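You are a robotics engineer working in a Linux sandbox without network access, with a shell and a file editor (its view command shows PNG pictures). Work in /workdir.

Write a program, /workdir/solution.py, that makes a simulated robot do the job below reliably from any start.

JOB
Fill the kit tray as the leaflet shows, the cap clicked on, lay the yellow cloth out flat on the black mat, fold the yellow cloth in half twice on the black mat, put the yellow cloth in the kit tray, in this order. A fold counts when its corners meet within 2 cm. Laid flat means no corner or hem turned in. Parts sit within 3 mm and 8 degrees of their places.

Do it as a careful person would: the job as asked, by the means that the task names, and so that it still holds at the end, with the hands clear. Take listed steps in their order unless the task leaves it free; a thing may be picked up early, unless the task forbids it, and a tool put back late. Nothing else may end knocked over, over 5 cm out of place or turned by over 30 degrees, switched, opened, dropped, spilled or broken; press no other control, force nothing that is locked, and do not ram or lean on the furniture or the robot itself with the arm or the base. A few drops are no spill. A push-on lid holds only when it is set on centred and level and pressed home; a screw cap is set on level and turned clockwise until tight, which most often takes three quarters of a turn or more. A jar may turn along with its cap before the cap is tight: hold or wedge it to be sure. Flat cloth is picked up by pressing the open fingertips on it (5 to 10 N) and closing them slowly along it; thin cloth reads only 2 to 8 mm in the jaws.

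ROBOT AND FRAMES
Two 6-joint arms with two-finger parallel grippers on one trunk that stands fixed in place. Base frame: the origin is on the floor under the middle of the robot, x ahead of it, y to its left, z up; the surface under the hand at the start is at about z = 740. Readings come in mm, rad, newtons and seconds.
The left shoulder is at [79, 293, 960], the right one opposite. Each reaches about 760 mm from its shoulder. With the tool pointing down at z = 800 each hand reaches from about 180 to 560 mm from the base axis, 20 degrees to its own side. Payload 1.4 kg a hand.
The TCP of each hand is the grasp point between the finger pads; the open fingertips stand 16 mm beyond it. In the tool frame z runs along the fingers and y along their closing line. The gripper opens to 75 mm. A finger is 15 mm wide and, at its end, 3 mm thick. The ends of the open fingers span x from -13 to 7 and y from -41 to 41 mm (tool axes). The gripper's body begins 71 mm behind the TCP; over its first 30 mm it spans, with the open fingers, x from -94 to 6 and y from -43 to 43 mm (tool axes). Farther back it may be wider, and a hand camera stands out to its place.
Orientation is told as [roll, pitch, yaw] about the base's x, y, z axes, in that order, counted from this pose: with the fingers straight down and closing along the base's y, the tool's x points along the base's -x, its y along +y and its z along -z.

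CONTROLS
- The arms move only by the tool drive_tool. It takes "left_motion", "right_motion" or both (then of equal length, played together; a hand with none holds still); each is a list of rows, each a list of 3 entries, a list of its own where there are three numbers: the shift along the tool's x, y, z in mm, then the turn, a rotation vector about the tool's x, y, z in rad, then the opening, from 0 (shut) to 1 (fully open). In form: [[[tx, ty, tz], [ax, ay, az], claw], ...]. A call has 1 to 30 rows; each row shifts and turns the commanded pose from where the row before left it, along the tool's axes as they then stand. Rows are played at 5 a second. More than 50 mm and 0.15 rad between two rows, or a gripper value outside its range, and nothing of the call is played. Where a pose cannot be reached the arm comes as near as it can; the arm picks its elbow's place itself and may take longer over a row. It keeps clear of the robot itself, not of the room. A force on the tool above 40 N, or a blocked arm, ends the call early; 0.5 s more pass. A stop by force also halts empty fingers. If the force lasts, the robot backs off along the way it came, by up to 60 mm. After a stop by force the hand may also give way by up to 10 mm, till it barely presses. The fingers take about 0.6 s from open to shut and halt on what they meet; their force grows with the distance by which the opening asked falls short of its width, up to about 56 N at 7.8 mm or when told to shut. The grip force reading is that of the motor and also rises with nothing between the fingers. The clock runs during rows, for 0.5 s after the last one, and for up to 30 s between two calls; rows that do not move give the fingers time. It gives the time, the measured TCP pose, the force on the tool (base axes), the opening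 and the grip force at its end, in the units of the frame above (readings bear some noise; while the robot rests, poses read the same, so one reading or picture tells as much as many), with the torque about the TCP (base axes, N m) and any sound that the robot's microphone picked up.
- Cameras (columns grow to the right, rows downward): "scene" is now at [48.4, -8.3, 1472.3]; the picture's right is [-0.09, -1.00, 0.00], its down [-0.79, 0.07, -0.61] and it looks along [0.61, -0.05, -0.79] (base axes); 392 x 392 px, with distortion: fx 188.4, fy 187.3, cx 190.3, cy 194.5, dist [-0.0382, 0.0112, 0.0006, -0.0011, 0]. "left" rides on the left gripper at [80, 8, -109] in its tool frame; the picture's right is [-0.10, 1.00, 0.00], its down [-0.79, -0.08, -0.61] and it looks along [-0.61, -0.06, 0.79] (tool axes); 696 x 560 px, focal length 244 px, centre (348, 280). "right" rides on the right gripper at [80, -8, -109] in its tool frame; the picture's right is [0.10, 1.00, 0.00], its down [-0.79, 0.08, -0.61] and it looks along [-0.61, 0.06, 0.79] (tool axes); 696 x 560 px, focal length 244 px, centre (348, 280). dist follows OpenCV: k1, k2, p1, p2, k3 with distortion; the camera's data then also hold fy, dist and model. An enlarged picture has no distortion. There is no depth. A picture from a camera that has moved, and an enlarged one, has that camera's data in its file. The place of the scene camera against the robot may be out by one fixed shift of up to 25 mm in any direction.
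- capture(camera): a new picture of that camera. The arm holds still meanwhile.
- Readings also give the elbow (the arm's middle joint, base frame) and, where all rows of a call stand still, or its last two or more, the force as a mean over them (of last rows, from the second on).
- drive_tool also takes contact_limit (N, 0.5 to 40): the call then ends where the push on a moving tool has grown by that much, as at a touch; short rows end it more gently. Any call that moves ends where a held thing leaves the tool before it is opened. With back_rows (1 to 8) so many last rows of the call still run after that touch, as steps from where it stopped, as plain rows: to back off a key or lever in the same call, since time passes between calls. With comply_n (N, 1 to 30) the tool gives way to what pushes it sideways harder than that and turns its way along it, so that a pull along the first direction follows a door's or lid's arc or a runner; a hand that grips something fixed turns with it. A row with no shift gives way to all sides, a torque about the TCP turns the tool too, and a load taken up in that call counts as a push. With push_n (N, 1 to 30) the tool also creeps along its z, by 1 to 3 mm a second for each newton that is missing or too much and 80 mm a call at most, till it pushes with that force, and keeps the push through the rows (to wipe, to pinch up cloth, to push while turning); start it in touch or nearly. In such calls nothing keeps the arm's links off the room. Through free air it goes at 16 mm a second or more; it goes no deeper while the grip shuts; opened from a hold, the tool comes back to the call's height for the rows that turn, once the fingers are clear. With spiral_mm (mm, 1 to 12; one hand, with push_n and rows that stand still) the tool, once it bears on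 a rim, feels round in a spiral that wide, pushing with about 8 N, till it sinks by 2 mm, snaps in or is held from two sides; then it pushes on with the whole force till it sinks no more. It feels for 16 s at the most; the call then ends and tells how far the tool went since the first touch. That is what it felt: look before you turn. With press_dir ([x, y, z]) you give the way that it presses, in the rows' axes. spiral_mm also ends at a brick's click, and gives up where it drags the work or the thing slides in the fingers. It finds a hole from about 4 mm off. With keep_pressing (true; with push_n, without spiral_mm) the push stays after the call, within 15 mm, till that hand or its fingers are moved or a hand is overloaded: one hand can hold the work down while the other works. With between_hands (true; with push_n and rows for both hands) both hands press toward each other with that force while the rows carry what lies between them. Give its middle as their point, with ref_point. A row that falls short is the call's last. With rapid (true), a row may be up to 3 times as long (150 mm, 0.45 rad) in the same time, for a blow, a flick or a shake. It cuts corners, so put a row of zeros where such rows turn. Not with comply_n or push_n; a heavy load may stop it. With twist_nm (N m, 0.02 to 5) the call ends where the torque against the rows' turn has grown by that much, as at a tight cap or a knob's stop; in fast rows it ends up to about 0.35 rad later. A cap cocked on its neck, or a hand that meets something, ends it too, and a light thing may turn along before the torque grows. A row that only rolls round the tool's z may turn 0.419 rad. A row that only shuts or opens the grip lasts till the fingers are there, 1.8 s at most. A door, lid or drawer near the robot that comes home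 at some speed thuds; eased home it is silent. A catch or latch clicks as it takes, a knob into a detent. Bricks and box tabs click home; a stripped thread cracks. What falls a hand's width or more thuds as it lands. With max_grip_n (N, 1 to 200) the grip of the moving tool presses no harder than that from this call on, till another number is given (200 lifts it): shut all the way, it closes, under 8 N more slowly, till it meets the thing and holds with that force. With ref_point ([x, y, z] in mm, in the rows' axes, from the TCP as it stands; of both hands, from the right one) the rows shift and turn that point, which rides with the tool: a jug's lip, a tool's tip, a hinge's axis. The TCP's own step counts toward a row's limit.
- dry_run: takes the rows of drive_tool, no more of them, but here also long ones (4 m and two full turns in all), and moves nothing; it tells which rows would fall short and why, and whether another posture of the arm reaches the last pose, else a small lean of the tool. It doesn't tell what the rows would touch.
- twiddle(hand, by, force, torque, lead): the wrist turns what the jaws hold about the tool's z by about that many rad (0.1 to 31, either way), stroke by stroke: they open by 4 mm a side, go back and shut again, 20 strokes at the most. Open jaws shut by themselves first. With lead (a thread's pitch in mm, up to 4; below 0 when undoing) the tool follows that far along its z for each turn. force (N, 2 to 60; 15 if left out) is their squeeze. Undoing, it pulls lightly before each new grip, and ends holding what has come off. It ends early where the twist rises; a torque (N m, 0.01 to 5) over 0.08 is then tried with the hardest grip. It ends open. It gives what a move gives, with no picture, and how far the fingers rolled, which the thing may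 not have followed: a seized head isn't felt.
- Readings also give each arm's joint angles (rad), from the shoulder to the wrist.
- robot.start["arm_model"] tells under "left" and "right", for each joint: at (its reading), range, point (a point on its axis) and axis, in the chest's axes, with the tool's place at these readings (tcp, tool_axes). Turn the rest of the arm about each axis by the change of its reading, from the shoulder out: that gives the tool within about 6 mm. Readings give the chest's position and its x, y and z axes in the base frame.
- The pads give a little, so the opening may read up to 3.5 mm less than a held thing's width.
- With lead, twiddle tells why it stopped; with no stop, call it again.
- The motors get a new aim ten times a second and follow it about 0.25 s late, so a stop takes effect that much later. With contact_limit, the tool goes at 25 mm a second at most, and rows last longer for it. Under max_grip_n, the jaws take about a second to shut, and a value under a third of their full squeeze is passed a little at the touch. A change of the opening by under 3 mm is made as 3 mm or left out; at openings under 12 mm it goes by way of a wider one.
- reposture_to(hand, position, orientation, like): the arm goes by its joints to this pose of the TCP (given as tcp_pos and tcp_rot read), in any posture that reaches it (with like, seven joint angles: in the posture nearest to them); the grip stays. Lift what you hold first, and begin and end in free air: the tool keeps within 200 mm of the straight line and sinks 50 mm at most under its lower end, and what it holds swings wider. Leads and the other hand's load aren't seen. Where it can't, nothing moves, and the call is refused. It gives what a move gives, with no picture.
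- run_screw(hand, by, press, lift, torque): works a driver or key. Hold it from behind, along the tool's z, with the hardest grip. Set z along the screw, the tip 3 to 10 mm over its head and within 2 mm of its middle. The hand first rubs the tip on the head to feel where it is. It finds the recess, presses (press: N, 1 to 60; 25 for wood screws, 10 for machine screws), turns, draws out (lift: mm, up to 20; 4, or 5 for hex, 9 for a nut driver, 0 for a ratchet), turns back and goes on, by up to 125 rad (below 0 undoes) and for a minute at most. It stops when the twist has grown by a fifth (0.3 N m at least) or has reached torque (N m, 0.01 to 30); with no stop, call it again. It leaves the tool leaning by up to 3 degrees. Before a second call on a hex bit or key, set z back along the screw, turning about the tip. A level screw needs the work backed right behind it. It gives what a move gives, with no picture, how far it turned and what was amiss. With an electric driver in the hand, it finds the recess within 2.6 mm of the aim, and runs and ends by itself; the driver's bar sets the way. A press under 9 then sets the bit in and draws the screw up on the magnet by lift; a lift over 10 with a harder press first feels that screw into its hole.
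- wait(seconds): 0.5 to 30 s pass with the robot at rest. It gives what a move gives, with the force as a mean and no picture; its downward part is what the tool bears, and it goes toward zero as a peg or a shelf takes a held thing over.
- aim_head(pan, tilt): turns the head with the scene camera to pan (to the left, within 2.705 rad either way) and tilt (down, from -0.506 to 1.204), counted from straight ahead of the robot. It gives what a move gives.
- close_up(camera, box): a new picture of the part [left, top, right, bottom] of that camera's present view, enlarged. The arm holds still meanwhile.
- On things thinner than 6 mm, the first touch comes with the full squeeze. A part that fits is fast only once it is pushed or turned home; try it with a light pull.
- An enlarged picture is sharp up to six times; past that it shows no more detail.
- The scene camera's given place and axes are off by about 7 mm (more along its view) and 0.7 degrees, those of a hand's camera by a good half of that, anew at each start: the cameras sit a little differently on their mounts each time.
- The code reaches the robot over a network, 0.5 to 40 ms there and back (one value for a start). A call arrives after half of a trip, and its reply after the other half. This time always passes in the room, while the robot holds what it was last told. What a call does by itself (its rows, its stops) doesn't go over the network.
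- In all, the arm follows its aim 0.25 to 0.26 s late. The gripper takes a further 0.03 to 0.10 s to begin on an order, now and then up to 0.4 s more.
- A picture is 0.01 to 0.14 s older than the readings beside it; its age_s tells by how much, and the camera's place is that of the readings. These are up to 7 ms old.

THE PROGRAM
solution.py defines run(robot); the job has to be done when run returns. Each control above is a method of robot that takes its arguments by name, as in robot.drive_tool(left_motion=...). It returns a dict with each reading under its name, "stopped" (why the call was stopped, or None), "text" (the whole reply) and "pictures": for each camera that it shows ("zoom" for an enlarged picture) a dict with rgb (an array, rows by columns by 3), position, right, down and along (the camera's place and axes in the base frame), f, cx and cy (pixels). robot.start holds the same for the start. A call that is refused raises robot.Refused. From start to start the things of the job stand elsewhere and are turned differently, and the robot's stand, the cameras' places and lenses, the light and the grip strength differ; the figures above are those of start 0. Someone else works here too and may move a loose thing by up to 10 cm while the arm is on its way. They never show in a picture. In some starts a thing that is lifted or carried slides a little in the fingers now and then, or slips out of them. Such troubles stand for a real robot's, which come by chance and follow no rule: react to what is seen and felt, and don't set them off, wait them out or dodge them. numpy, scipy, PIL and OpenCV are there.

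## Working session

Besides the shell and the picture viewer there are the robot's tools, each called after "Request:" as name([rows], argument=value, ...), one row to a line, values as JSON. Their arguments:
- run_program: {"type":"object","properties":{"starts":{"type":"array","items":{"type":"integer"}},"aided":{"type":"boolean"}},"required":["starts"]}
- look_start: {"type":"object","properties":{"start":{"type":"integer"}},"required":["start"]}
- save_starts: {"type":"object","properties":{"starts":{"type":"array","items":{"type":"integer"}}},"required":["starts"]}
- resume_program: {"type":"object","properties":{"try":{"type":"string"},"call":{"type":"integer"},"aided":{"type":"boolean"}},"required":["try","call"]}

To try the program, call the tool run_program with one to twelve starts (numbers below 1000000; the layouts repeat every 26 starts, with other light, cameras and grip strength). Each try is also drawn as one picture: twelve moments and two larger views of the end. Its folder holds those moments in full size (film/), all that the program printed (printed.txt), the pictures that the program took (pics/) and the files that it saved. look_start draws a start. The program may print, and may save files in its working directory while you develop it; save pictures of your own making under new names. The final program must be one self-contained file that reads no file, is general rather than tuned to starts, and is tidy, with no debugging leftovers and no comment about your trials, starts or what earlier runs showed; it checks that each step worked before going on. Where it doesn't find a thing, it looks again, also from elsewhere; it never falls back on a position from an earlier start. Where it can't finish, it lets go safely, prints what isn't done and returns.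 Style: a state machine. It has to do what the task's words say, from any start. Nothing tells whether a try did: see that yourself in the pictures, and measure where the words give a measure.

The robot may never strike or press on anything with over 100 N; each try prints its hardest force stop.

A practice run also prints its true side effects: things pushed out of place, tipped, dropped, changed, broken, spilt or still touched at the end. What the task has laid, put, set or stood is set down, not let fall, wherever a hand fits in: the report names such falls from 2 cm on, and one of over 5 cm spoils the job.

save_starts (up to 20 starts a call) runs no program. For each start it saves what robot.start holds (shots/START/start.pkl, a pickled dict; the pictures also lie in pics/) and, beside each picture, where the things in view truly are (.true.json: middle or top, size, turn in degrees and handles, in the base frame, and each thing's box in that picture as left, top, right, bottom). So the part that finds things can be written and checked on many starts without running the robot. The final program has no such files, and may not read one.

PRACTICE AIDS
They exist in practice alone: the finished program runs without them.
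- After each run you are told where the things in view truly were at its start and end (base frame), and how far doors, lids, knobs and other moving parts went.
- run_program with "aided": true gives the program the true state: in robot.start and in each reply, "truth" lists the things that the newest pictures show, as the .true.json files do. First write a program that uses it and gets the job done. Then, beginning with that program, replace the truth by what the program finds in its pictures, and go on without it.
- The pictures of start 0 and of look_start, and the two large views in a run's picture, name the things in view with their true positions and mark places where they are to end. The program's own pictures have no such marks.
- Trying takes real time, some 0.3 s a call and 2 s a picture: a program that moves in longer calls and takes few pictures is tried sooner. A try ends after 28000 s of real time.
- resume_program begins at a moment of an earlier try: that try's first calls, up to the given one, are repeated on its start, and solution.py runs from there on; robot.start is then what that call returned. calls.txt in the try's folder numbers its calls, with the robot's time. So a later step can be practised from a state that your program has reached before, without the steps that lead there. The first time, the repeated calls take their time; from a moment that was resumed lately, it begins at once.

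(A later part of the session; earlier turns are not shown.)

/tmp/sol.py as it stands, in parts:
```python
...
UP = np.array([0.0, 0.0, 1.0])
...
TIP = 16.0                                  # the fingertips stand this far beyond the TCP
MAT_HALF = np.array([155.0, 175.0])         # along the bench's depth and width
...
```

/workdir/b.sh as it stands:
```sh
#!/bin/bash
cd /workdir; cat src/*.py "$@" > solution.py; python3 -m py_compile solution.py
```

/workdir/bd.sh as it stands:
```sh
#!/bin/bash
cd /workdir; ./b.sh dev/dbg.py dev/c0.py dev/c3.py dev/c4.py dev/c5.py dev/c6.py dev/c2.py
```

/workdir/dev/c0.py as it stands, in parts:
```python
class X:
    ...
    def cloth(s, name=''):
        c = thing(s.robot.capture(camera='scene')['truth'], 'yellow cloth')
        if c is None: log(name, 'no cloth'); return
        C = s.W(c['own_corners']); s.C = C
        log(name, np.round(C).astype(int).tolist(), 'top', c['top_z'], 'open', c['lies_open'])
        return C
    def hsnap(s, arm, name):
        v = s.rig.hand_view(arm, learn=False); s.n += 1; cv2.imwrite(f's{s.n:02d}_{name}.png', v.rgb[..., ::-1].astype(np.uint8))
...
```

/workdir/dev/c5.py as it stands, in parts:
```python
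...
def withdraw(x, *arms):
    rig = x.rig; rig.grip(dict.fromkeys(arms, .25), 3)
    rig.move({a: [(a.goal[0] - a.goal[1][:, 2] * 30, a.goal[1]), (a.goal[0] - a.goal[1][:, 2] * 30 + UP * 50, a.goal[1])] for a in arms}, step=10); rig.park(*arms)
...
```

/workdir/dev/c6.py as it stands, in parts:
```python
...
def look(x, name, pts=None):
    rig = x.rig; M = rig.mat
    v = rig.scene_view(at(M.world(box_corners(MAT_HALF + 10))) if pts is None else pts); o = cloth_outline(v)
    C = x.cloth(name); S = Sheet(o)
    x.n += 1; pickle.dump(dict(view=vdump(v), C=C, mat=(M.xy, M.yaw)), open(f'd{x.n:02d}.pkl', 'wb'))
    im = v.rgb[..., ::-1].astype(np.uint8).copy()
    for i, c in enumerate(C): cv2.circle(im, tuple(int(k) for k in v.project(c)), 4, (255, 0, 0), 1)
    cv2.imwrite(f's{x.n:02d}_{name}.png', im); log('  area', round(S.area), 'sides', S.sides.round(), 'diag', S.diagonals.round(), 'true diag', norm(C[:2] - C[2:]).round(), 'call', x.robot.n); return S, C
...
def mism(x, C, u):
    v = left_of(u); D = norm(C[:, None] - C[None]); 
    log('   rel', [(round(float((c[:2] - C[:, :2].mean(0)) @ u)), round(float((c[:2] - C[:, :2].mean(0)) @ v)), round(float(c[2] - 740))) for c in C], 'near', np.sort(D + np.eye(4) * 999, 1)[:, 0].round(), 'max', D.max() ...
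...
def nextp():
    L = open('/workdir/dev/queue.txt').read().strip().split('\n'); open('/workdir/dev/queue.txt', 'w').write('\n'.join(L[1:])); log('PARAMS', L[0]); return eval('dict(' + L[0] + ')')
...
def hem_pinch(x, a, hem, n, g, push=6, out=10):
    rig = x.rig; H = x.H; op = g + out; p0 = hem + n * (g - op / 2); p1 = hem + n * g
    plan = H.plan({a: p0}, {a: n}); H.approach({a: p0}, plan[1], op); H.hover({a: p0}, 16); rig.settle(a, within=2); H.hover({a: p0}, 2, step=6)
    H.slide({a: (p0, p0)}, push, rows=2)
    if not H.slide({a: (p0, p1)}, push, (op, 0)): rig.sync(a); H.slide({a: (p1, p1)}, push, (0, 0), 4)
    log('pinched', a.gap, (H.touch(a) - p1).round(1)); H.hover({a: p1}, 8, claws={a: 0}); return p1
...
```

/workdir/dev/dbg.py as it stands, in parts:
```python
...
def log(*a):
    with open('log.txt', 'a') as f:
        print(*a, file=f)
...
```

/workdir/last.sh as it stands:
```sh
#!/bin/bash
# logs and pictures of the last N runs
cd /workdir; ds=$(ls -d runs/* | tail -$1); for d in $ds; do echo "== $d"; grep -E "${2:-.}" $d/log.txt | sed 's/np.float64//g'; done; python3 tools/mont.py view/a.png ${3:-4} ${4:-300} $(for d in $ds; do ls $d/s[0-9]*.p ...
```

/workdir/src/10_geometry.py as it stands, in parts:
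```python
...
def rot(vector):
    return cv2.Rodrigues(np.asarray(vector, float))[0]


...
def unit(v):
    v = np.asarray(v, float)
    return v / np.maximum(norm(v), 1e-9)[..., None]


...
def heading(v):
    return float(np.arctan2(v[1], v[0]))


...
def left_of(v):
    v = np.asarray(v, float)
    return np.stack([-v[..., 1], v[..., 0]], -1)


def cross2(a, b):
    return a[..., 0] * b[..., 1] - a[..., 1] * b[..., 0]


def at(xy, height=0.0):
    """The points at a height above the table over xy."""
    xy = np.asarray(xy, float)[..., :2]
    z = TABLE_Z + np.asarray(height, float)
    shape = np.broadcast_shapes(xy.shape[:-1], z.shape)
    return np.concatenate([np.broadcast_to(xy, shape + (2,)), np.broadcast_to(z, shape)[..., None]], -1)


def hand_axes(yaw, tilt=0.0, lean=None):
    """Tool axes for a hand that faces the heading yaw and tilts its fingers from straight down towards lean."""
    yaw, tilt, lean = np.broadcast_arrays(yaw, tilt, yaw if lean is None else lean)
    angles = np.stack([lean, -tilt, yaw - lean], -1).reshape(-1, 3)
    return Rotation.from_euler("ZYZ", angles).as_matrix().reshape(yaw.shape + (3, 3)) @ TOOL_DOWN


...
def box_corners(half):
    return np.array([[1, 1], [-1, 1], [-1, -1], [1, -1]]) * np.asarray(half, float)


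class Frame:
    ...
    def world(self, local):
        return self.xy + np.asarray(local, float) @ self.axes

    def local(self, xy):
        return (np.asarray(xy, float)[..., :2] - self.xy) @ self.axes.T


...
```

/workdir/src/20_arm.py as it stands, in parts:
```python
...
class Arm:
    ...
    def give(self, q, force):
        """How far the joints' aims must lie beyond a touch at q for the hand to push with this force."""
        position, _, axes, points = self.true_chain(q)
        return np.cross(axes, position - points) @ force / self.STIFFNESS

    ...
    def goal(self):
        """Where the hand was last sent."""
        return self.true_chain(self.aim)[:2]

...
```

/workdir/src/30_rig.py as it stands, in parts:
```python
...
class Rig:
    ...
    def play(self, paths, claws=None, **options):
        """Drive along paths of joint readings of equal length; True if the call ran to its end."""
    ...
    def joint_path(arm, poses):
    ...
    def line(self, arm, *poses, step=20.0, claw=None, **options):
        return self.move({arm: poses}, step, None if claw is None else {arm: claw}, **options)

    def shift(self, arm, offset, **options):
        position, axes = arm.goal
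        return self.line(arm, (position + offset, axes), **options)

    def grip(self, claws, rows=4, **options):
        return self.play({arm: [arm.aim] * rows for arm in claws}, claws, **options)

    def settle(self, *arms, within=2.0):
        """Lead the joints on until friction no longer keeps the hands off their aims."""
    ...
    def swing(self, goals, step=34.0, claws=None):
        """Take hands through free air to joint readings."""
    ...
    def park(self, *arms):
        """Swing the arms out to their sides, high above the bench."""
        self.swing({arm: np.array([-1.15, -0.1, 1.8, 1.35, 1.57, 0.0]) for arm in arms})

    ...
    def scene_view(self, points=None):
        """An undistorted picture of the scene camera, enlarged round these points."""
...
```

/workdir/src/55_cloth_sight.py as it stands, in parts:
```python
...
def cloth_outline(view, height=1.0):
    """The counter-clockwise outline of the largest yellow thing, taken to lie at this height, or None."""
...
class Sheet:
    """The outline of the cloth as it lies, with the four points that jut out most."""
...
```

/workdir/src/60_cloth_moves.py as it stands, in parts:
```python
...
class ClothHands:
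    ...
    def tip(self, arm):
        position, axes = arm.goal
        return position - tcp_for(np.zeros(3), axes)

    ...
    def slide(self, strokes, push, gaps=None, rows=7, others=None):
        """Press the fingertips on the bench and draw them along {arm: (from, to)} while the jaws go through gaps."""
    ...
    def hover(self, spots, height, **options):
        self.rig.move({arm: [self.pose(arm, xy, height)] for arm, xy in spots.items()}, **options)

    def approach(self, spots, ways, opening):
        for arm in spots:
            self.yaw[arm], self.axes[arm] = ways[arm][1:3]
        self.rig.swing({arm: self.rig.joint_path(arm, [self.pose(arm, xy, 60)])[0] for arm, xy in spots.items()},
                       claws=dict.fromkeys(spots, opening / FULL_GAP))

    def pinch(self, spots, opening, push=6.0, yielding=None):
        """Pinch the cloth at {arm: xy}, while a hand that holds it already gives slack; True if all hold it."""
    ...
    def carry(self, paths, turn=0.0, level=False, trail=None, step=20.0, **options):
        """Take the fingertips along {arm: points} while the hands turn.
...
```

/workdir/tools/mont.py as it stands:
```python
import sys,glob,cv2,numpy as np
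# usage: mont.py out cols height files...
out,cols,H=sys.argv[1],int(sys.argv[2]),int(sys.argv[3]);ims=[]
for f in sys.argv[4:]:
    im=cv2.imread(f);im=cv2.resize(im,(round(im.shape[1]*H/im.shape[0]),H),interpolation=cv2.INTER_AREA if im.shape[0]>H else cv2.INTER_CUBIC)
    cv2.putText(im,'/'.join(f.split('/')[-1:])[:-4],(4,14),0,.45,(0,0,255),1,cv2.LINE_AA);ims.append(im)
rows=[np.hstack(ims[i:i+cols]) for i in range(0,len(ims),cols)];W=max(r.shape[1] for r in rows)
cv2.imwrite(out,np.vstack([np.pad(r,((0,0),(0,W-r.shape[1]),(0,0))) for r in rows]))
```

```bash
cd /workdir; for d in runs/04[4-9]* runs/05[0-9]* runs/06*; do echo "== $d"; grep -E "PARAMS|rel|pinch" $d/log.txt | sed 's/np.float64//g' | cut -c1-170 | tail -4; done
```

```text
== runs/044_start14
pinch 2.9 -0.08991502715358857
== runs/045_start14
pinch 2.8 0.04700970769615076 [-0. -0. -1.]
== runs/046_start14
== runs/047_start14
== runs/048_start14
== runs/049_start14
   rel [(-8, 132, 9), (-4, 119, 7), (14, -134, 1), (-4, -117, 12)] near [14. 14. 27. 27.] max 267.0
   rel [(-12, 132, 9), (-8, 119, 7), (20, -134, 2), (-1, -116, 12)] near [14. 14. 29. 29.] max 268.0
pinch 2.0 0.11395715584651311 [-0. -0. -1.]
   rel [(-51, 6, 1), (25, 56, 1), (78, -54, 1), (-53, -8, 23)] near [ 27.  90. 121.  27.] max 142.0
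== runs/050_start14
pinch 3.0 0.015125184548701709 [-0. -0. -1.]
   rel [(9, 10, 33), (19, -18, 8), (-6, 7, 27), (-21, 1, 37)] near [17. 39. 17. 19.] max 53.0
   rel [(1, 9, 6), (6, -11, 3), (-10, 4, 12), (3, -1, 24)] near [13. 21. 13. 18.] max 24.0
   rel [(1, 9, 6), (6, -11, 2), (-10, 4, 12), (3, -1, 24)] near [13. 21. 13. 18.] max 24.0
== runs/051_start14
== runs/052_start14
    H.approach(spots, plan[1], opening); ok = H.pinch(spots, opening); log('pinch', ok, l.gap, r.gap, [(H.touch(a) - spots[a]).round(1) for a in spots])
== runs/053_start14
pinch 3.1 0.014589289765045532 [-0. -0. -1.]
   rel [(19, 8, 28), (2, -10, 13), (0, 7, 34), (-20, -5, 40)] near [20. 27. 20. 24.] max 43.0
   rel [(0, 12, 2), (-3, -22, 2), (1, 12, 5), (2, -1, 21)] near [ 3. 29.  3. 21.] max 34.0
   rel [(0, 12, 4), (-3, -22, 2), (1, 12, 5), (2, -2, 21)] near [ 2. 29.  2. 21.] max 35.0
== runs/054_start14
pinch True 5.1 3.0 [array([-0.8, -3.8]), array([-2.3,  3.6])]
   rel [(-12, -29, 58), (-14, 11, 38), (8, 16, 34), (18, 1, 56)] near [43. 24. 24. 28.] max 55.0
   rel [(-6, -22, 1), (-26, 16, 9), (6, 0, 5), (24, 5, 1)] near [25. 36. 19. 19.] max 52.0
   rel [(-6, -21, 1), (-26, 15, 8), (6, 0, 3), (26, 5, 1)] near [25. 36. 20. 20.] max 52.0
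== runs/055_start14
PARAMS back=-25, push=16, opening=75
pinch 3.7
   rel [(16, 6, 28), (4, -11, 13), (-2, 7, 29), (-19, -1, 37)] near [18. 25. 18. 20.] max 37.0
   rel [(6, 13, 4), (-13, -19, 1), (-1, 8, 4), (7, -1, 19)] near [ 9. 30.  9. 19.] max 37.0
== runs/056_start14
PARAMS back=-25, push=16, opening=55
pinch 2.6
   rel [(6, 10, 23), (2, -24, 6), (8, 15, 35), (-16, -2, 32)] near [13. 38. 13. 27.] max 49.0
   rel [(4, 14, 1), (-11, -33, 1), (8, 22, 2), (-1, -3, 17)] near [ 9. 35.  9. 24.] max 58.0
== runs/057_start14
PARAMS back=-45, push=12, opening=65
pinch 10.2
   rel [(-49, 10, 32), (146, -4, 1), (-38, 0, 2), (-58, -6, 20)] near [ 22. 184.  28.  22.] max 205.0
   rel [(-9, 8, 4), (105, -23, 1), (-72, 1, 1), (-24, 14, 7)] near [ 16. 119.  50.  16.] max 179.0
== runs/058_start14
PARAMS back=10, push=16, opening=65
pinch 3.1
   rel [(11, 17, 22), (11, -8, 7), (-4, 0, 1), (-18, -9, 18)] near [29. 18. 18. 24.] max 39.0
   rel [(11, 23, 4), (0, -15, 5), (-10, 4, 3), (-1, -11, 25)] near [28. 20. 22. 20.] max 41.0
== runs/059_start14
PARAMS g=32, side=16
pinched 5.9 [-1.8 -9.7]
pinch [[467, -213, 754], [456, -214, 747], [479, 5, 741], [471, -1, 755]] top 762.0 open 0.48
   rel [(15, 3, 31), (-6, 16, 23), (-6, -10, 1), (-4, -9, 9)] near [25. 25.  8.  8.] max 39.0
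== runs/060_start14
PARAMS g=32, side=55
pinched 2.4 [-2.9 -8.6]
pinch [[463, -224, 767], [451, -227, 746], [474, 9, 741], [465, 5, 755]] top 767.0 open 0.47
   rel [(26, -10, 8), (-14, 30, 28), (-8, -11, 1), (-4, -9, 6)] near [30. 46.  7.  7.] max 60.0
== runs/061_start14
   rel [(1, 10, 6), (2, -10, 3), (-7, 4, 10), (4, -4, 25)] near [11. 19. 11. 21.] max 24.0
   rel [(16, 17, 6), (18, -12, 7), (-9, 0, 7), (-24, -4, 22)] near [29. 29. 22. 22.] max 48.0
   rel [(16, 12, 6), (11, -12, 1), (-17, 3, 11), (-10, -3, 27)] near [25. 25. 18. 18.] max 37.0
   rel [(18, 12, 5), (13, -12, 1), (-18, 2, 6), (-12, -2, 22)] near [26. 26. 18. 18.] max 38.0
== runs/062_start14
   rel [(0, 12, 6), (10, -12, 1), (-11, 4, 10), (1, -4, 25)] near [14. 26. 14. 21.] max 28.0
   rel [(-8, 0, 4), (16, -13, 1), (-18, 6, 28), (10, 6, 54)] near [27. 27. 27. 39.] max 57.0
   rel [(-10, 10, 1), (11, -6, 1), (-17, 6, 7), (17, -12, 7)] near [10. 10. 10. 10.] max 38.0
   rel [(-10, 11, 1), (10, -6, 1), (-16, 8, 7), (16, -12, 7)] near [ 9. 10.  9. 10.] max 39.0
== runs/063_start14
   rel [(-6, 10, 23), (-8, 2, 8), (4, -8, 22), (10, -4, 34)] near [17. 17. 14. 14.] max 33.0
   rel [(-22, 56, 6), (-5, -10, 156), (11, -24, 163), (17, -22, 175)] near [165.  22.  14.  14.] max 190.0
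   rel [(16, 26, 7), (-14, -8, 15), (-4, -10, 24), (2, -8, 36)] near [45. 13. 13. 14.] max 46.0
   rel [(24, 13, 4), (-4, -13, 6), (-13, 0, 17), (-7, 0, 24)] near [38. 19.  9.  9.] max 41.0
```

```bash
cd /workdir; ls runs/050_start14 runs/061_start14; python3 tools/mont.py view/a.png 4 390 runs/050_start14/s0*.png runs/061_start14/s0*.png; python3 - <<'E'
import json
print([t for t in json.load(open('shots/14/pics/000_scene.true.json')) ][:20]) if 0 else None
import glob
f=glob.glob('shots/14/**/*scene*.true.json',recursive=True)[0]
d=json.load(open(f))
for t in (d if isinstance(d,list) else d['things']):
    if t['name'] in ('yellow cloth','kit tray','black mat'): print(t)
E
```

```text
runs/050_start14:
calls.txt
d01.pkl
d02.pkl
d05.pkl
film
film.png
log.txt
pics
printed.txt
s01_flat.png
s02_f1.png
s03_hang.png
s04_laid.png
s05_f2.png
solution.py
spy.txt

runs/061_start14:
calls.txt
d02.pkl
film
film.png
log.txt
pics
printed.txt
s01_hang.png
s02_f2.png
solution.py
spy.txt
{'name': 'yellow cloth', 'centre': [362.0, 198.0, 759.0], 'corners': [[278.0, 156.0, 741.0], [425.0, 96.0, 750.0], [449.0, 172.0, 757.0], [322.0, 302.0, 756.0]], 'top_z': 803.0, 'own_corners': [[320.0, 298.0, 741.0], [368.0, 220.0, 741.0], [449.0, 172.0, 757.0], [278.0, 156.0, 741.0]], 'lies_open': 0.3, 'box': [107, 181, 169, 224]}
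{'name': 'black mat', 'top': [422.0, -135.0, 740.0], 'size': [350.0, 310.0], 'yaw': -90.0}
{'name': 'kit tray', 'top': [545.0, 154.0, 744.0], 'size': [178.0, 180.0], 'yaw': -90.0}
{'name': 'kit tray', 'centre': [545.0, 185.0, 755.0], 'size': [250.0, 190.0, 30.0], 'yaw': -90.0, 'tilt': 0, 'foot_top_z': [740.0, 770.0], 'box': [113, 141, 181, 183]}
```

View /workdir/view/a.png

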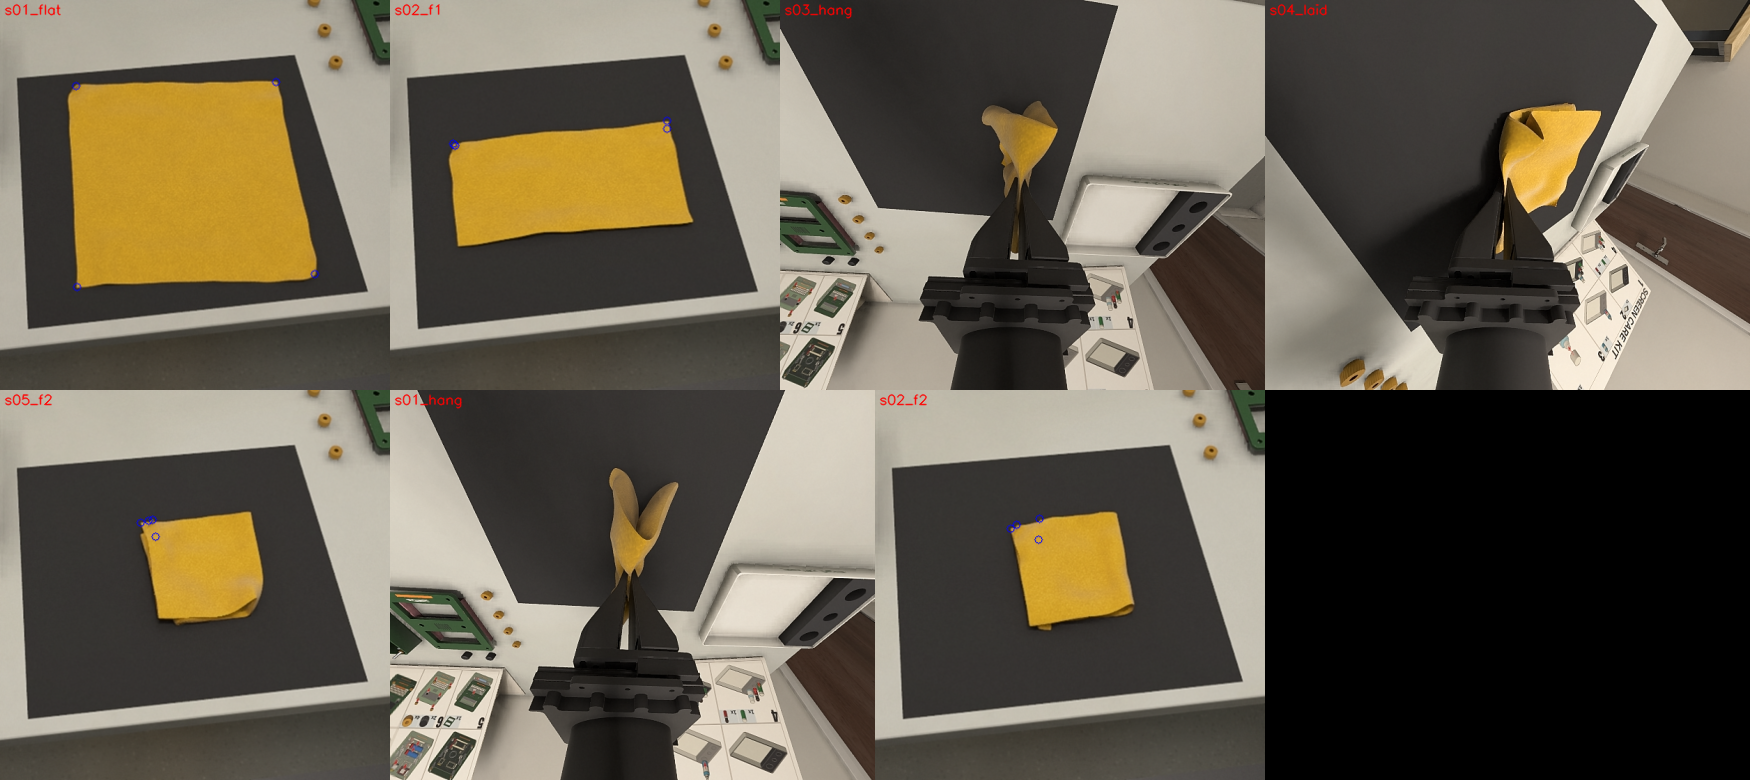

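```bash
cd /workdir; cat > dev/c7.py <<'E'
def pad_corners(x, S):
    L = x.rig.mat.local(S.corners)
    return [S.corners[(L @ d).argmax()] for d in ([1, 1], [-1, 1], [-1, -1], [1, -1])]
def hang_lay(x, a, mid, u, L, roll=1, name=''):
    H = x.H; P = lambda k, h: at(mid + u * k * L, h)
    H.carry({a: [P(-.75, L + 5)]}, trail=u * 0); mism(x, x.cloth('  hang'), u); x.hsnap(a, 'hang')
    H.carry({a: [P(-.55, L * .7), P(.2, 28), P(.5, 8)]}, trail=-u * roll); mism(x, x.cloth('  laid'), u)
    if roll: withdraw(x, a)
    else: x.rig.grip({a: .4}, 3); x.rig.shift(a, UP * 60); x.rig.park(a)
def fold_centre(x, S, a, inset=12, opening=56, push=8, tilt=.5, pitch=.7, sense=-1):
    rig = x.rig; H = x.H; fl, nl, nr, fr = pad_corners(x, S); e = unit(nl + fl - nr - fr); b = left_of(e)
    p = (nl + nr) / 2; p = p + b * ((S.outline - p) @ b)[np.abs((S.outline - p) @ e) < 15].max() - b * inset
    yaw = heading(-b); H.approach({a: p}, {a: (0, yaw, hand_axes(yaw, tilt))}, opening); H.pinch({a: p}, opening, push); log('pinch', a.gap)
    H.axes[a] = hand_axes(yaw, tilt - pitch)
    H.carry({a: [at(p - b * 10, 80), at(p - b * 40, 175)]}, trail=e * 0)
    hang_lay(x, a, p - b * 50, e * sense, 175); return e * sense
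def pad_shut(x, S, a, g=40, out=10, turn=0):
    H = x.H; fl, nl, nr, fr = pad_corners(x, S); n = unit(fl - nr); hem = nr + n * min(0, ((S.outline - nr) @ n).min())
    p = hem_pinch(x, a, hem, n, g, out=out); mism(x, x.cloth('pinch'), -n)
    H.carry({a: [at(p + n * 40, 100), at(p + n * 120, 165)]}, trail=n * 0)
    hang_lay(x, a, S.centre, -n, 165); return -n
def scoop(x, S, a, depth=25, roll=.9, opening=45, where='right'):
    rig = x.rig; H = x.H; fl, nl, nr, fr = pad_corners(x, S)
    hem, L = dict(right=((nr + fr) / 2, 115), shut=(nr, 165), rightfar=(nr * .25 + fr * .75, 115))[where]
    n = unit(S.centre - hem) if where != 'rightfar' else unit(fl - fr); hem = hem + n * ((S.outline - hem) @ n)[np.abs(cross2(n, S.outline - hem)) < 12].min()
    plan = H.plan({a: hem}, {a: n}); R0 = plan[1][a][2]; R = rot(np.r_[-left_of(n), 0] * roll) @ R0; y = R[:, 1] * np.sign(R[2, 1])
    pose = lambda k, h, gap: (at(hem + n * k, h) - R @ [-3, 0, TIP] + y * (gap / 2 + 3) + UP * 10 * abs(R[2, 0]), R)
    rig.swing({a: rig.joint_path(a, [pose(-20, 50, opening)])[0]}, claws={a: opening / 75}); rig.line(a, pose(-20, 12, opening)); rig.settle(a); rig.line(a, pose(-20, 1, opening), step=6)
    qs = rig.joint_path(a, [pose(k, 0, opening) for k in np.linspace(-20, depth, 7)] + [pose(depth, 0, g) for g in np.linspace(opening, 4, 6)])
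    rig.play({a: [q + a.give(q, -UP * 3) for q in qs]}, {a: np.r_[[opening] * 7, np.linspace(opening, 0, 6)] / 75}); rig.line(a, pose(depth, 5, 4), claw=0); log('pinch', a.gap); mism(x, x.cloth('pinch'), -n); x.hsnap(a, 'grip')
    H.yaw[a], H.axes[a] = plan[1][a][1], R0
    H.carry({a: [at(hem + n * 30, L * .6), at(hem + n * L * .7, L)]}, trail=n * 0)
    hang_lay(x, a, hem + n * L / 2, -n, L); return -n
E
cat > dev/c2.py <<'E'
@guard
def run(robot):
    x = X(robot, '/workdir/runs/009_start14/state.pkl'); rig = x.rig; l, r = rig.arms; H = x.H; M = rig.mat
    P = nextp(); S = Sheet(cloth_outline(rig.scene_view(at(M.world(box_corners(MAT_HALF + 10)))), 4))
    u = globals()[P.pop('f')](x, S, r, **P); S, C = look(x, 'f2'); mism(x, C, u)
E
sed -i 's#dev/c6.py#dev/c6.py dev/c7.py#' bd.sh; ./bd.sh
cat > dev/queue.txt <<'E'
f='pad_shut'
f='scoop'
f='scoop', where='shut', depth=30
f='fold_centre'
E
```

```text
(no output)
```

Request:
resume_program(try="runs/050_start14", call=400, aided=true)

```text
start 14: the program ran to its end; ended at 704 s after 21 calls; force stops 0; side effects: none; picture: runs/064_start14/film.png
truly, at the start (base frame, mm): screen spray middle [640.0, -219.0, 784.0], turned -47.0 degrees; dust brush middle [585.0, -173.0, 776.0], turned 101.0 degrees; swab tube middle [591.0, -88.0, 773.0], turned 122.0 degrees; spray cap middle [489.0, -113.0, 753.0], turned 57.0 degrees; yellow cloth middle [362.0, 198.0, 759.0], its own corners [[320.0, 298.0, 741.0], [368.0, 220.0, 741.0], [449.0, 172.0, 757.0], [278.0, 156.0, 741.0]], 30% lying open; black mat top [422.0, -135.0, 740.0], turned -90.0 degrees; kit tray top [545.0, 154.0, 744.0], turned -90.0 degrees; kit tray middle [545.0, 185.0, 755.0], turned -90.0 degrees; thumb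 nut middle [555.0, -355.0, 745.0], turned -90.0 degrees; thumb nut middle [607.0, -355.0, 745.0], turned -90.0 degrees; face plate middle [635.0, -470.0, 755.0], turned -90.0 degrees; panel rest middle [635.0, -470.0, 746.0], turned -90.0 degrees
truly, at the end (base frame, mm): screen spray middle [370.0, -478.0, 784.0], turned -85.0 degrees; dust brush middle [298.0, -479.0, 776.0], turned 49.0 degrees; swab tube middle [359.0, -549.0, 773.0], turned 61.0 degrees; spray cap middle [300.0, -551.0, 753.0], turned -3.0 degrees; yellow cloth middle [406.0, -185.0, 750.0], its own corners [[504.0, -178.0, 751.0], [473.0, -131.0, 741.0], [443.0, -122.0, 753.0], [433.0, -125.0, 769.0]], 32% lying open; black mat top [422.0, -135.0, 740.0], turned -90.0 degrees; kit tray top [553.0, 162.0, 744.0], turned -89.0 degrees
```

Request:
resume_program(try="runs/050_start14", call=400, aided=true)

```text
start 14: the program ran to its end; ended at 702 s after 22 calls; force stops 1, the hardest at 40 N; side effects: none; picture: runs/065_start14/film.png
truly, at the start (base frame, mm): screen spray middle [640.0, -219.0, 784.0], turned -47.0 degrees; dust brush middle [585.0, -173.0, 776.0], turned 101.0 degrees; swab tube middle [591.0, -88.0, 773.0], turned 122.0 degrees; spray cap middle [489.0, -113.0, 753.0], turned 57.0 degrees; yellow cloth middle [362.0, 198.0, 759.0], its own corners [[320.0, 298.0, 741.0], [368.0, 220.0, 741.0], [449.0, 172.0, 757.0], [278.0, 156.0, 741.0]], 30% lying open; black mat top [422.0, -135.0, 740.0], turned -90.0 degrees; kit tray top [545.0, 154.0, 744.0], turned -90.0 degrees; kit tray middle [545.0, 185.0, 755.0], turned -90.0 degrees; thumb nut middle [555.0, -355.0, 745.0], turned -90.0 degrees; thumb nut middle [607.0, -355.0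, 745.0], turned -90.0 degrees; face plate middle [635.0, -470.0, 755.0], turned -90.0 degrees; panel rest middle [635.0, -470.0, 746.0], turned -90.0 degrees
truly, at the end (base frame, mm): screen spray middle [370.0, -478.0, 784.0], turned -85.0 degrees; dust brush middle [298.0, -479.0, 776.0], turned 49.0 degrees; swab tube middle [359.0, -549.0, 773.0], turned 61.0 degrees; spray cap middle [300.0, -551.0, 753.0], turned -3.0 degrees; yellow cloth middle [412.0, -157.0, 752.0], its own corners [[485.0, -146.0, 741.0], [460.0, -133.0, 741.0], [476.0, -109.0, 741.0], [473.0, -114.0, 757.0]], 25% lying open; black mat top [422.0, -135.0, 740.0], turned -90.0 degrees; kit tray top [553.0, 162.0, 744.0], turned -89.0 degrees
```

Request:
resume_program(try="runs/050_start14", call=400, aided=true)

```text
start 14: the program ran to its end; ended at 704 s after 22 calls; force stops 1, the hardest at 40 N; side effects: none; picture: runs/066_start14/film.png
truly, at the start (base frame, mm): screen spray middle [640.0, -219.0, 784.0], turned -47.0 degrees; dust brush middle [585.0, -173.0, 776.0], turned 101.0 degrees; swab tube middle [591.0, -88.0, 773.0], turned 122.0 degrees; spray cap middle [489.0, -113.0, 753.0], turned 57.0 degrees; yellow cloth middle [362.0, 198.0, 759.0], its own corners [[320.0, 298.0, 741.0], [368.0, 220.0, 741.0], [449.0, 172.0, 757.0], [278.0, 156.0, 741.0]], 30% lying open; black mat top [422.0, -135.0, 740.0], turned -90.0 degrees; kit tray top [545.0, 154.0, 744.0], turned -90.0 degrees; kit tray middle [545.0, 185.0, 755.0], turned -90.0 degrees; thumb nut middle [555.0, -355.0, 745.0], turned -90.0 degrees; thumb nut middle [607.0, -355.0, 745.0], turned -90.0 degrees; face plate middle [635.0, -470.0, 755.0], turned -90.0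 degrees; panel rest middle [635.0, -470.0, 746.0], turned -90.0 degrees
truly, at the end (base frame, mm): screen spray middle [370.0, -478.0, 784.0], turned -85.0 degrees; dust brush middle [298.0, -479.0, 776.0], turned 49.0 degrees; swab tube middle [359.0, -549.0, 773.0], turned 61.0 degrees; spray cap middle [300.0, -551.0, 753.0], turned -3.0 degrees; yellow cloth middle [421.0, -163.0, 755.0], its own corners [[489.0, -156.0, 752.0], [447.0, -146.0, 750.0], [469.0, -122.0, 743.0], [456.0, -101.0, 750.0]], 24% lying open; black mat top [422.0, -135.0, 740.0], turned -90.0 degrees; kit tray top [553.0, 162.0, 744.0], turned -89.0 degrees
```

Request:
resume_program(try="runs/050_start14", call=383, aided=true)

```text
start 14: the program ran to its end; ended at 677 s after 20 calls; force stops 0; side effects: none; picture: runs/067_start14/film.png
truly, at the start (base frame, mm): screen spray middle [640.0, -219.0, 784.0], turned -47.0 degrees; dust brush middle [585.0, -173.0, 776.0], turned 101.0 degrees; swab tube middle [591.0, -88.0, 773.0], turned 122.0 degrees; spray cap middle [489.0, -113.0, 753.0], turned 57.0 degrees; yellow cloth middle [362.0, 198.0, 759.0], its own corners [[320.0, 298.0, 741.0], [368.0, 220.0, 741.0], [449.0, 172.0, 757.0], [278.0, 156.0, 741.0]], 30% lying open; black mat top [422.0, -135.0, 740.0], turned -90.0 degrees; kit tray top [545.0, 154.0, 744.0], turned -90.0 degrees; kit tray middle [545.0, 185.0, 755.0], turned -90.0 degrees; thumb nut middle [555.0, -355.0, 745.0], turned -90.0 degrees; thumb nut middle [607.0, -355.0, 745.0], turned -90.0 degrees; face plate middle [635.0, -470.0, 755.0], turned -90.0 degrees; panel rest middle [635.0, -470.0, 746.0], turned -90.0 degrees
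truly, at the end (base frame, mm): screen spray middle [370.0, -478.0, 784.0], turned -85.0 degrees; dust brush middle [298.0, -479.0, 776.0], turned 49.0 degrees; swab tube middle [359.0, -549.0, 773.0], turned 61.0 degrees; spray cap middle [300.0, -551.0, 753.0], turned -3.0 degrees; yellow cloth middle [434.0, -153.0, 752.0], its own corners [[451.0, -100.0, 741.0], [428.0, -93.0, 741.0], [453.0, -65.0, 741.0], [469.0, -82.0, 753.0]], 25% lying open; black mat top [422.0, -135.0, 740.0], turned -90.0 degrees; kit tray top [553.0, 162.0, 744.0], turned -89.0 degrees
```

```bash
cd /workdir; ./last.sh 4 "PARAMS|rel|pinch [0-9]|pinched|CRASH|Error|Trouble" 5 300
```

```text
== runs/064_start14
PARAMS f='pad_shut'
pinched 2.9 [-9.7 -5.1]
   rel [(-9, 6, 4), (14, 4, 1), (-8, -9, 7), (3, -1, 22)] near [15. 23. 15. 20.] max 27.0
   rel [(28, 40, 21), (14, 8, 19), (-15, -22, 43), (-27, -26, 56)] near [35. 35. 18. 18.] max 92.0
   rel [(-10, 56, 12), (-13, 0, 1), (6, -26, 14), (16, -30, 30)] near [58. 35. 19. 19.] max 92.0
   rel [(-9, 56, 11), (-13, 0, 1), (6, -26, 13), (16, -29, 29)] near [57. 34. 19. 19.] max 90.0
== runs/065_start14
PARAMS f='scoop'
pinch 1.9
   rel [(1, 10, 2), (14, -10, 1), (-13, 2, 2), (-2, -2, 19)] near [16. 23. 16. 20.] max 29.0
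   rel [(3, 11, 8), (28, -14, 8), (-11, 3, 1), (-21, 1, 9)] near [18. 35. 13. 13.] max 51.0
   rel [(20, 12, 1), (8, -13, 1), (-17, 2, 2), (-11, -1, 18)] near [28. 28. 17. 17.] max 38.0
   rel [(20, 12, 1), (8, -13, 1), (-17, 2, 1), (-11, -1, 17)] near [28. 28. 17. 17.] max 38.0
== runs/066_start14
PARAMS f='scoop', where='shut', depth=30
pinch 1.6
   rel [(-8, 3, 2), (17, 9, 1), (-9, -10, 1), (0, -2, 18)] near [13. 26. 13. 19.] max 32.0
   rel [(15, 27, 1), (25, -3, 2), (-15, -8, 6), (-25, -16, 17)] near [31. 31. 17. 17.] max 61.0
   rel [(-6, 33, 17), (23, 3, 10), (-9, -6, 7), (-8, -30, 14)] near [40. 33. 25. 25.] max 63.0
   rel [(-6, 34, 12), (23, 2, 10), (-8, -6, 3), (-9, -30, 10)] near [40. 33. 26. 26.] max 64.0
== runs/067_start14
PARAMS f='fold_centre'
pinch 2.8
   rel [(26, 0, 26), (5, -15, 23), (-11, 2, 20), (-19, 13, 38)] near [25. 24. 22. 22.] max 48.0
   rel [(15, 0, 1), (7, -23, 1), (-20, 4, 1), (-2, 19, 13)] near [24. 24. 26. 26.] max 45.0
   rel [(15, 1, 1), (8, -22, 1), (-20, 3, 1), (-3, 19, 13)] near [24. 24. 26. 26.] max 44.0
```

View /workdir/view/a.png

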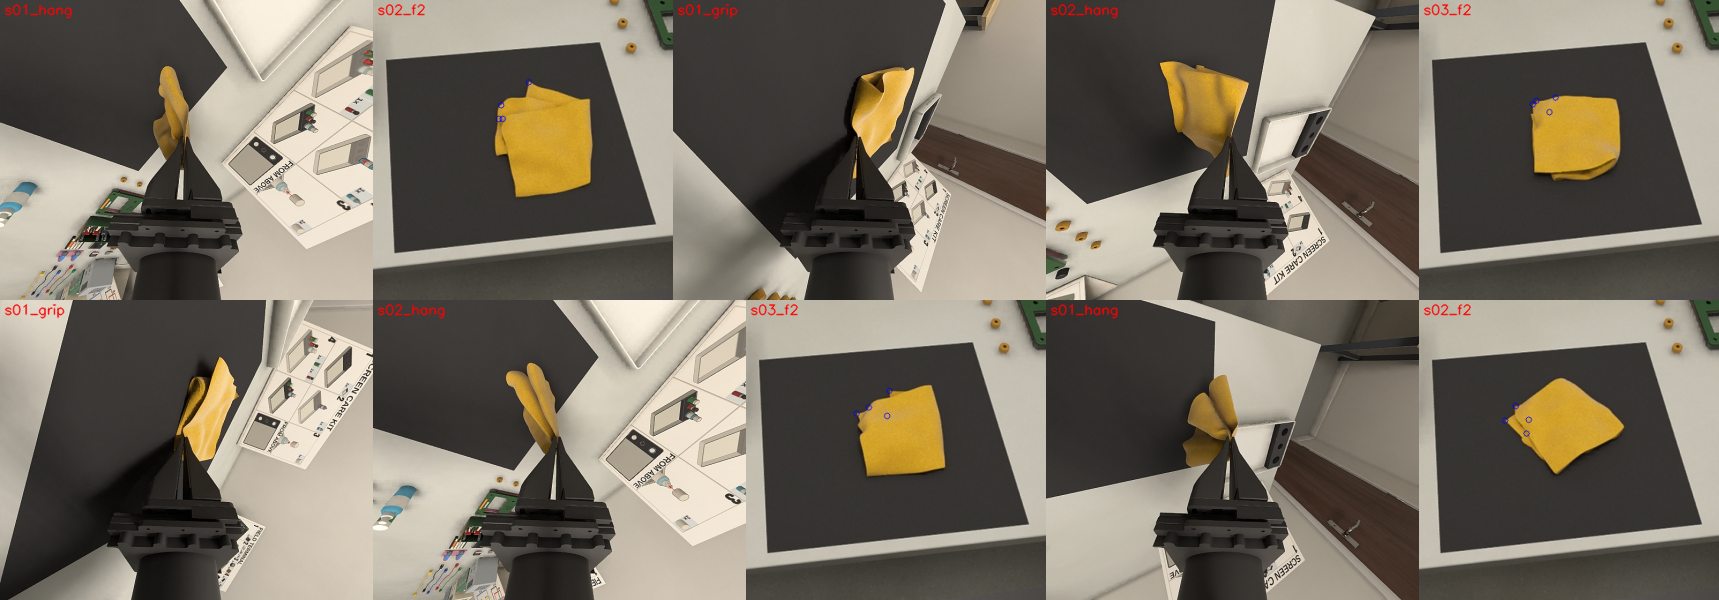

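```bash
cd /workdir; cat runs/059_start14/log.txt runs/060_start14/log.txt | sed 's/np.float64//g' | cut -c1-200; grep -n "trail=n" runs/059_start14/solution.py | cut -c1-200; python3 tools/mont.py view/a.png 3 400 runs/059_start14/s0*.png runs/060_start14/s0*.png
```

```text
PARAMS g=32, side=16
pinched 5.9 [-1.8 -9.7]
pinch [[467, -213, 754], [456, -214, 747], [479, 5, 741], [471, -1, 755]] top 762.0 open 0.48
corner from tip [[5.0, -4.0, 6.0], [-6.0, -5.0, -1.0]]
up [[468, -156, 835], [456, -157, 827], [479, 5, 741], [471, -1, 755]] top 842.0 open 0.4
corner from tip [[7.0, -2.0, 5.0], [-5.0, -3.0, -3.0]]
over [[464, 5, 759], [452, 10, 753], [477, 13, 741], [477, 16, 746]] top 778.0 open 0.24
corner from tip [[8.0, -6.0, 3.0], [-4.0, -1.0, -3.0]] [-0.02  0.66 -0.75]
f2 [[464, 31, 771], [452, 10, 763], [478, 11, 741], [477, 13, 749]] top 775.0 open 0.25
  area 15347 sides [127. 111. 135. 122.] diag [178. 173.] true diag [39. 29.] call 21
   rel [(15, 3, 31), (-6, 16, 23), (-6, -10, 1), (-4, -9, 9)] near [25. 25.  8.  8.] max 39.0
PARAMS g=32, side=55
pinched 2.4 [-2.9 -8.6]
pinch [[463, -224, 767], [451, -227, 746], [474, 9, 741], [465, 5, 755]] top 767.0 open 0.47
corner from tip [[40.0, -13.0, 19.0], [28.0, -16.0, -2.0]]
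up [[469, -150, 847], [449, -170, 832], [474, 10, 741], [464, 6, 755]] top 847.0 open 0.38
corner from tip [[47.0, 5.0, 17.0], [27.0, -15.0, 2.0]]
over [[465, -7, 769], [438, -2, 759], [474, 14, 741], [470, 16, 749]] top 786.0 open 0.25
corner from tip [[48.0, -18.0, 13.0], [21.0, -13.0, 3.0]] [-0.02  0.66 -0.75]
f2 [[472, 47, 748], [433, 6, 768], [474, 13, 741], [472, 17, 746]] top 769.0 open 0.29
  area 18750 sides [140. 134. 139. 102.] diag [176. 189.] true diag [35. 46.] call 21
   rel [(26, -10, 8), (-14, 30, 28), (-8, -11, 1), (-4, -9, 6)] near [30. 46.  7.  7.] max 60.0
1592:    H.carry({a: [P(.08, 45), P(.25, top)]}, trail=n * 0); C = x.cloth('up'); log('corner from tip', (C[:2] - H.tip(a)).round().tolist()); x.hsnap(a, 'up')
1593:    H.carry({a: [P(.5, top), P(.8, top * .6), P(1, 16)]}, trail=n); C = x.cloth('over'); log('corner from tip', (C[:2] - H.tip(a)).round().tolist(), a.goal[1][:, 2]); x.hsnap(a, 'over')
```

View /workdir/view/a.png

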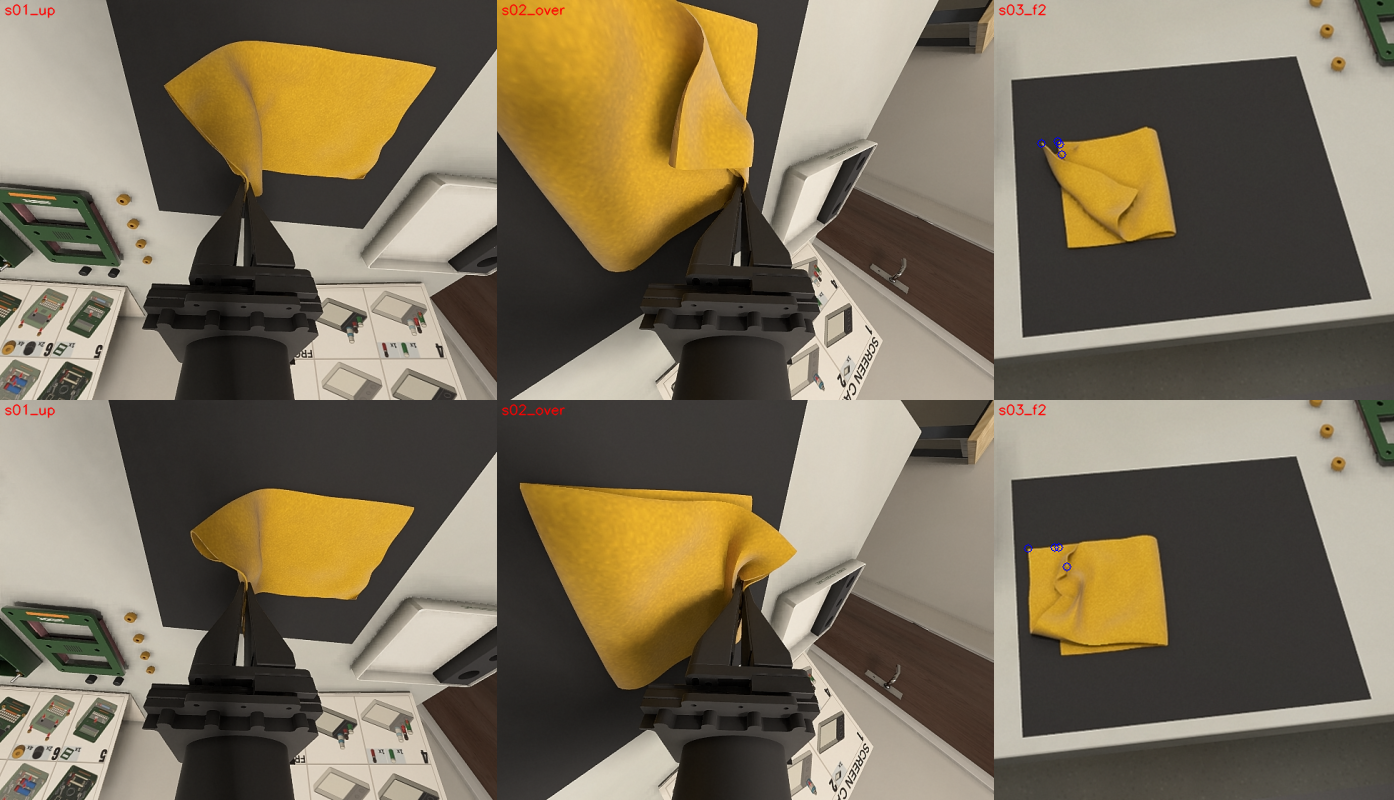

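```bash
cd /workdir; cat >> dev/c7.py <<'E'
def iron(x, a, p, d, length=60, push=4):
    H = x.H; plan = H.plan({a: p + d * length / 2}, {a: d}, .2); H.approach({a: p}, plan[1], 0); y = H.axes[a][:2, 1]; y = unit(y) * np.sign(y @ d)
    H.hover({a: p}, 22); x.rig.settle(a, within=2.5); H.hover({a: p}, 2, step=6); H.slide({a: (p, p)}, push, rows=2)
    e = p + y * (length / 2 + 5); H.slide({a: (p, e)}, push, (0, length)); H.hover({a: e}, 4); H.hover({a: e}, 50)
def foldD(x, S, a, g=32, side=45, top=100, open=.25, short=0, ironing=True):
    rig = x.rig; H = x.H; M = rig.mat; cl, nl, nr, cr = pad_corners(x, S); n = unit(cl - cr); b = left_of(n)
    p = hem_pinch(x, a, cr + b * side, n, g); C = x.cloth('pinch'); log('corner from tip', (C[:2] - H.tip(a)).round().tolist())
    q = C[2:, :2].mean(0) + b * side - n * (g + short)
    P = lambda s, h: at(p + (q - p) * s, h)
    H.carry({a: [P(.08, 45), P(.3, top * .9), P(.6, top)]}, trail=-n); C = x.cloth('up'); log('corner from tip', (C[:2] - H.tip(a)).round().tolist())
    H.carry({a: [P(.85, top * .6), P(1, 14)]}, trail=-n); C = x.cloth('over'); log('corner from tip', (C[:2] - H.tip(a)).round().tolist(), a.goal[1][:, 2]); x.hsnap(a, 'over')
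    rig.grip({a: open}, 4); z = a.goal[1][:, 2]; rig.shift(a, -z * 25 + np.r_[n, 0] * 15, step=8); rig.shift(a, np.r_[n, 0] * 20 + UP * 20); rig.shift(a, UP * 50); rig.park(a)
    if ironing:
        S, C = look(x, 'rel'); mism(x, C, n); d = unit(n - b * .5); iron(x, a, C[2:, :2].mean(0) - d * 62 + b * 8, d, 70); rig.park(a)
    return n
E
./bd.sh
cat > dev/queue.txt <<'E'
f='foldD'
f='foldD', open=.12, side=35
f='foldD', open=.12, side=35, g=24
E
```

```text
(no output)
```

Request:
resume_program(try="runs/050_start14", call=383, aided=true)

```text
start 14: the program ran to its end; ended at 665 s after 17 calls; force stops 0; side effects: none; picture: runs/068_start14/film.png
truly, at the start (base frame, mm): screen spray middle [640.0, -219.0, 784.0], turned -47.0 degrees; dust brush middle [585.0, -173.0, 776.0], turned 101.0 degrees; swab tube middle [591.0, -88.0, 773.0], turned 122.0 degrees; spray cap middle [489.0, -113.0, 753.0], turned 57.0 degrees; yellow cloth middle [362.0, 198.0, 759.0], its own corners [[320.0, 298.0, 741.0], [368.0, 220.0, 741.0], [449.0, 172.0, 757.0], [278.0, 156.0, 741.0]], 30% lying open; black mat top [422.0, -135.0, 740.0], turned -90.0 degrees; kit tray top [545.0, 154.0, 744.0], turned -90.0 degrees; kit tray middle [545.0, 185.0, 755.0], turned -90.0 degrees; thumb nut middle [555.0, -355.0, 745.0], turned -90.0 degrees; thumb nut middle [607.0, -355.0, 745.0], turned -90.0 degrees; face plate middle [635.0, -470.0, 755.0], turned -90.0 degrees; panel rest middle [635.0, -470.0, 746.0], turned -90.0 degrees
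truly, at the end (base frame, mm): screen spray middle [370.0, -478.0, 784.0], turned -85.0 degrees; dust brush middle [298.0, -479.0, 776.0], turned 49.0 degrees; swab tube middle [359.0, -549.0, 773.0], turned 61.0 degrees; spray cap middle [300.0, -551.0, 753.0], turned -3.0 degrees; yellow cloth middle [412.0, -77.0, 745.0], its own corners [[467.0, -22.0, 760.0], [461.0, -30.0, 757.0], [475.0, -21.0, 741.0], [465.0, -26.0, 754.0]], 26% lying open; black mat top [422.0, -135.0, 740.0], turned -90.0 degrees; kit tray top [553.0, 162.0, 744.0], turned -89.0 degrees; kit tray middle [552.0, 193.0, 755.0], turned -89.0 degrees; thumb nut middle [555.0, -355.0, 745.0], turned -90.0 degrees; thumb nut middle [607.0, -355.0, 745.0], turned -90.0 degrees; thumb nut middle [659.0, -355.0, 745.0], turned -90.0 degrees; thumb nut middle [711.0, -355.0, 745.0], turned -90.0 degrees; care kit leaflet middle [855.0, 77.0, 873.0], turned -81.0 degrees
```

Request:
resume_program(try="runs/050_start14", call=383, aided=true)

```text
start 14: the program ran to its end; ended at 665 s after 17 calls; force stops 0; side effects: care cloth is still touched; picture: runs/069_start14/film.png
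truly, at the start (base frame, mm): screen spray middle [640.0, -219.0, 784.0], turned -47.0 degrees; dust brush middle [585.0, -173.0, 776.0], turned 101.0 degrees; swab tube middle [591.0, -88.0, 773.0], turned 122.0 degrees; spray cap middle [489.0, -113.0, 753.0], turned 57.0 degrees; yellow cloth middle [362.0, 198.0, 759.0], its own corners [[320.0, 298.0, 741.0], [368.0, 220.0, 741.0], [449.0, 172.0, 757.0], [278.0, 156.0, 741.0]], 30% lying open; black mat top [422.0, -135.0, 740.0], turned -90.0 degrees; kit tray top [545.0, 154.0, 744.0], turned -90.0 degrees; kit tray middle [545.0, 185.0, 755.0], turned -90.0 degrees; thumb nut middle [555.0, -355.0, 745.0], turned -90.0 degrees; thumb nut middle [607.0, -355.0, 745.0], turned -90.0 degrees; face plate middle [635.0, -470.0, 755.0], turned -90.0 degrees; panel rest middle [635.0, -470.0, 746.0], turned -90.0 degrees
truly, at the end (base frame, mm): screen spray middle [370.0, -478.0, 784.0], turned -85.0 degrees; dust brush middle [298.0, -479.0, 776.0], turned 49.0 degrees; swab tube middle [359.0, -549.0, 773.0], turned 61.0 degrees; spray cap middle [300.0, -551.0, 753.0], turned -3.0 degrees; yellow cloth middle [415.0, -78.0, 748.0], its own corners [[466.0, -59.0, 771.0], [461.0, -69.0, 763.0], [474.0, -20.0, 741.0], [463.0, -29.0, 754.0]], 25% lying open; black mat top [422.0, -135.0, 740.0], turned -90.0 degrees; kit tray top [553.0, 162.0, 744.0], turned -89.0 degrees; kit tray middle [552.0, 193.0, 755.0], turned -89.0 degrees; thumb nut middle [555.0, -355.0, 745.0], turned -90.0 degrees; thumb nut middle [607.0, -355.0, 745.0], turned -90.0 degrees; thumb nut middle [659.0, -355.0, 745.0], turned -90.0 degrees; thumb nut middle [711.0, -355.0, 745.0], turned -90.0 degrees; care kit leaflet middle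 [855.0, 77.0, 873.0], turned -81.0 degrees
```

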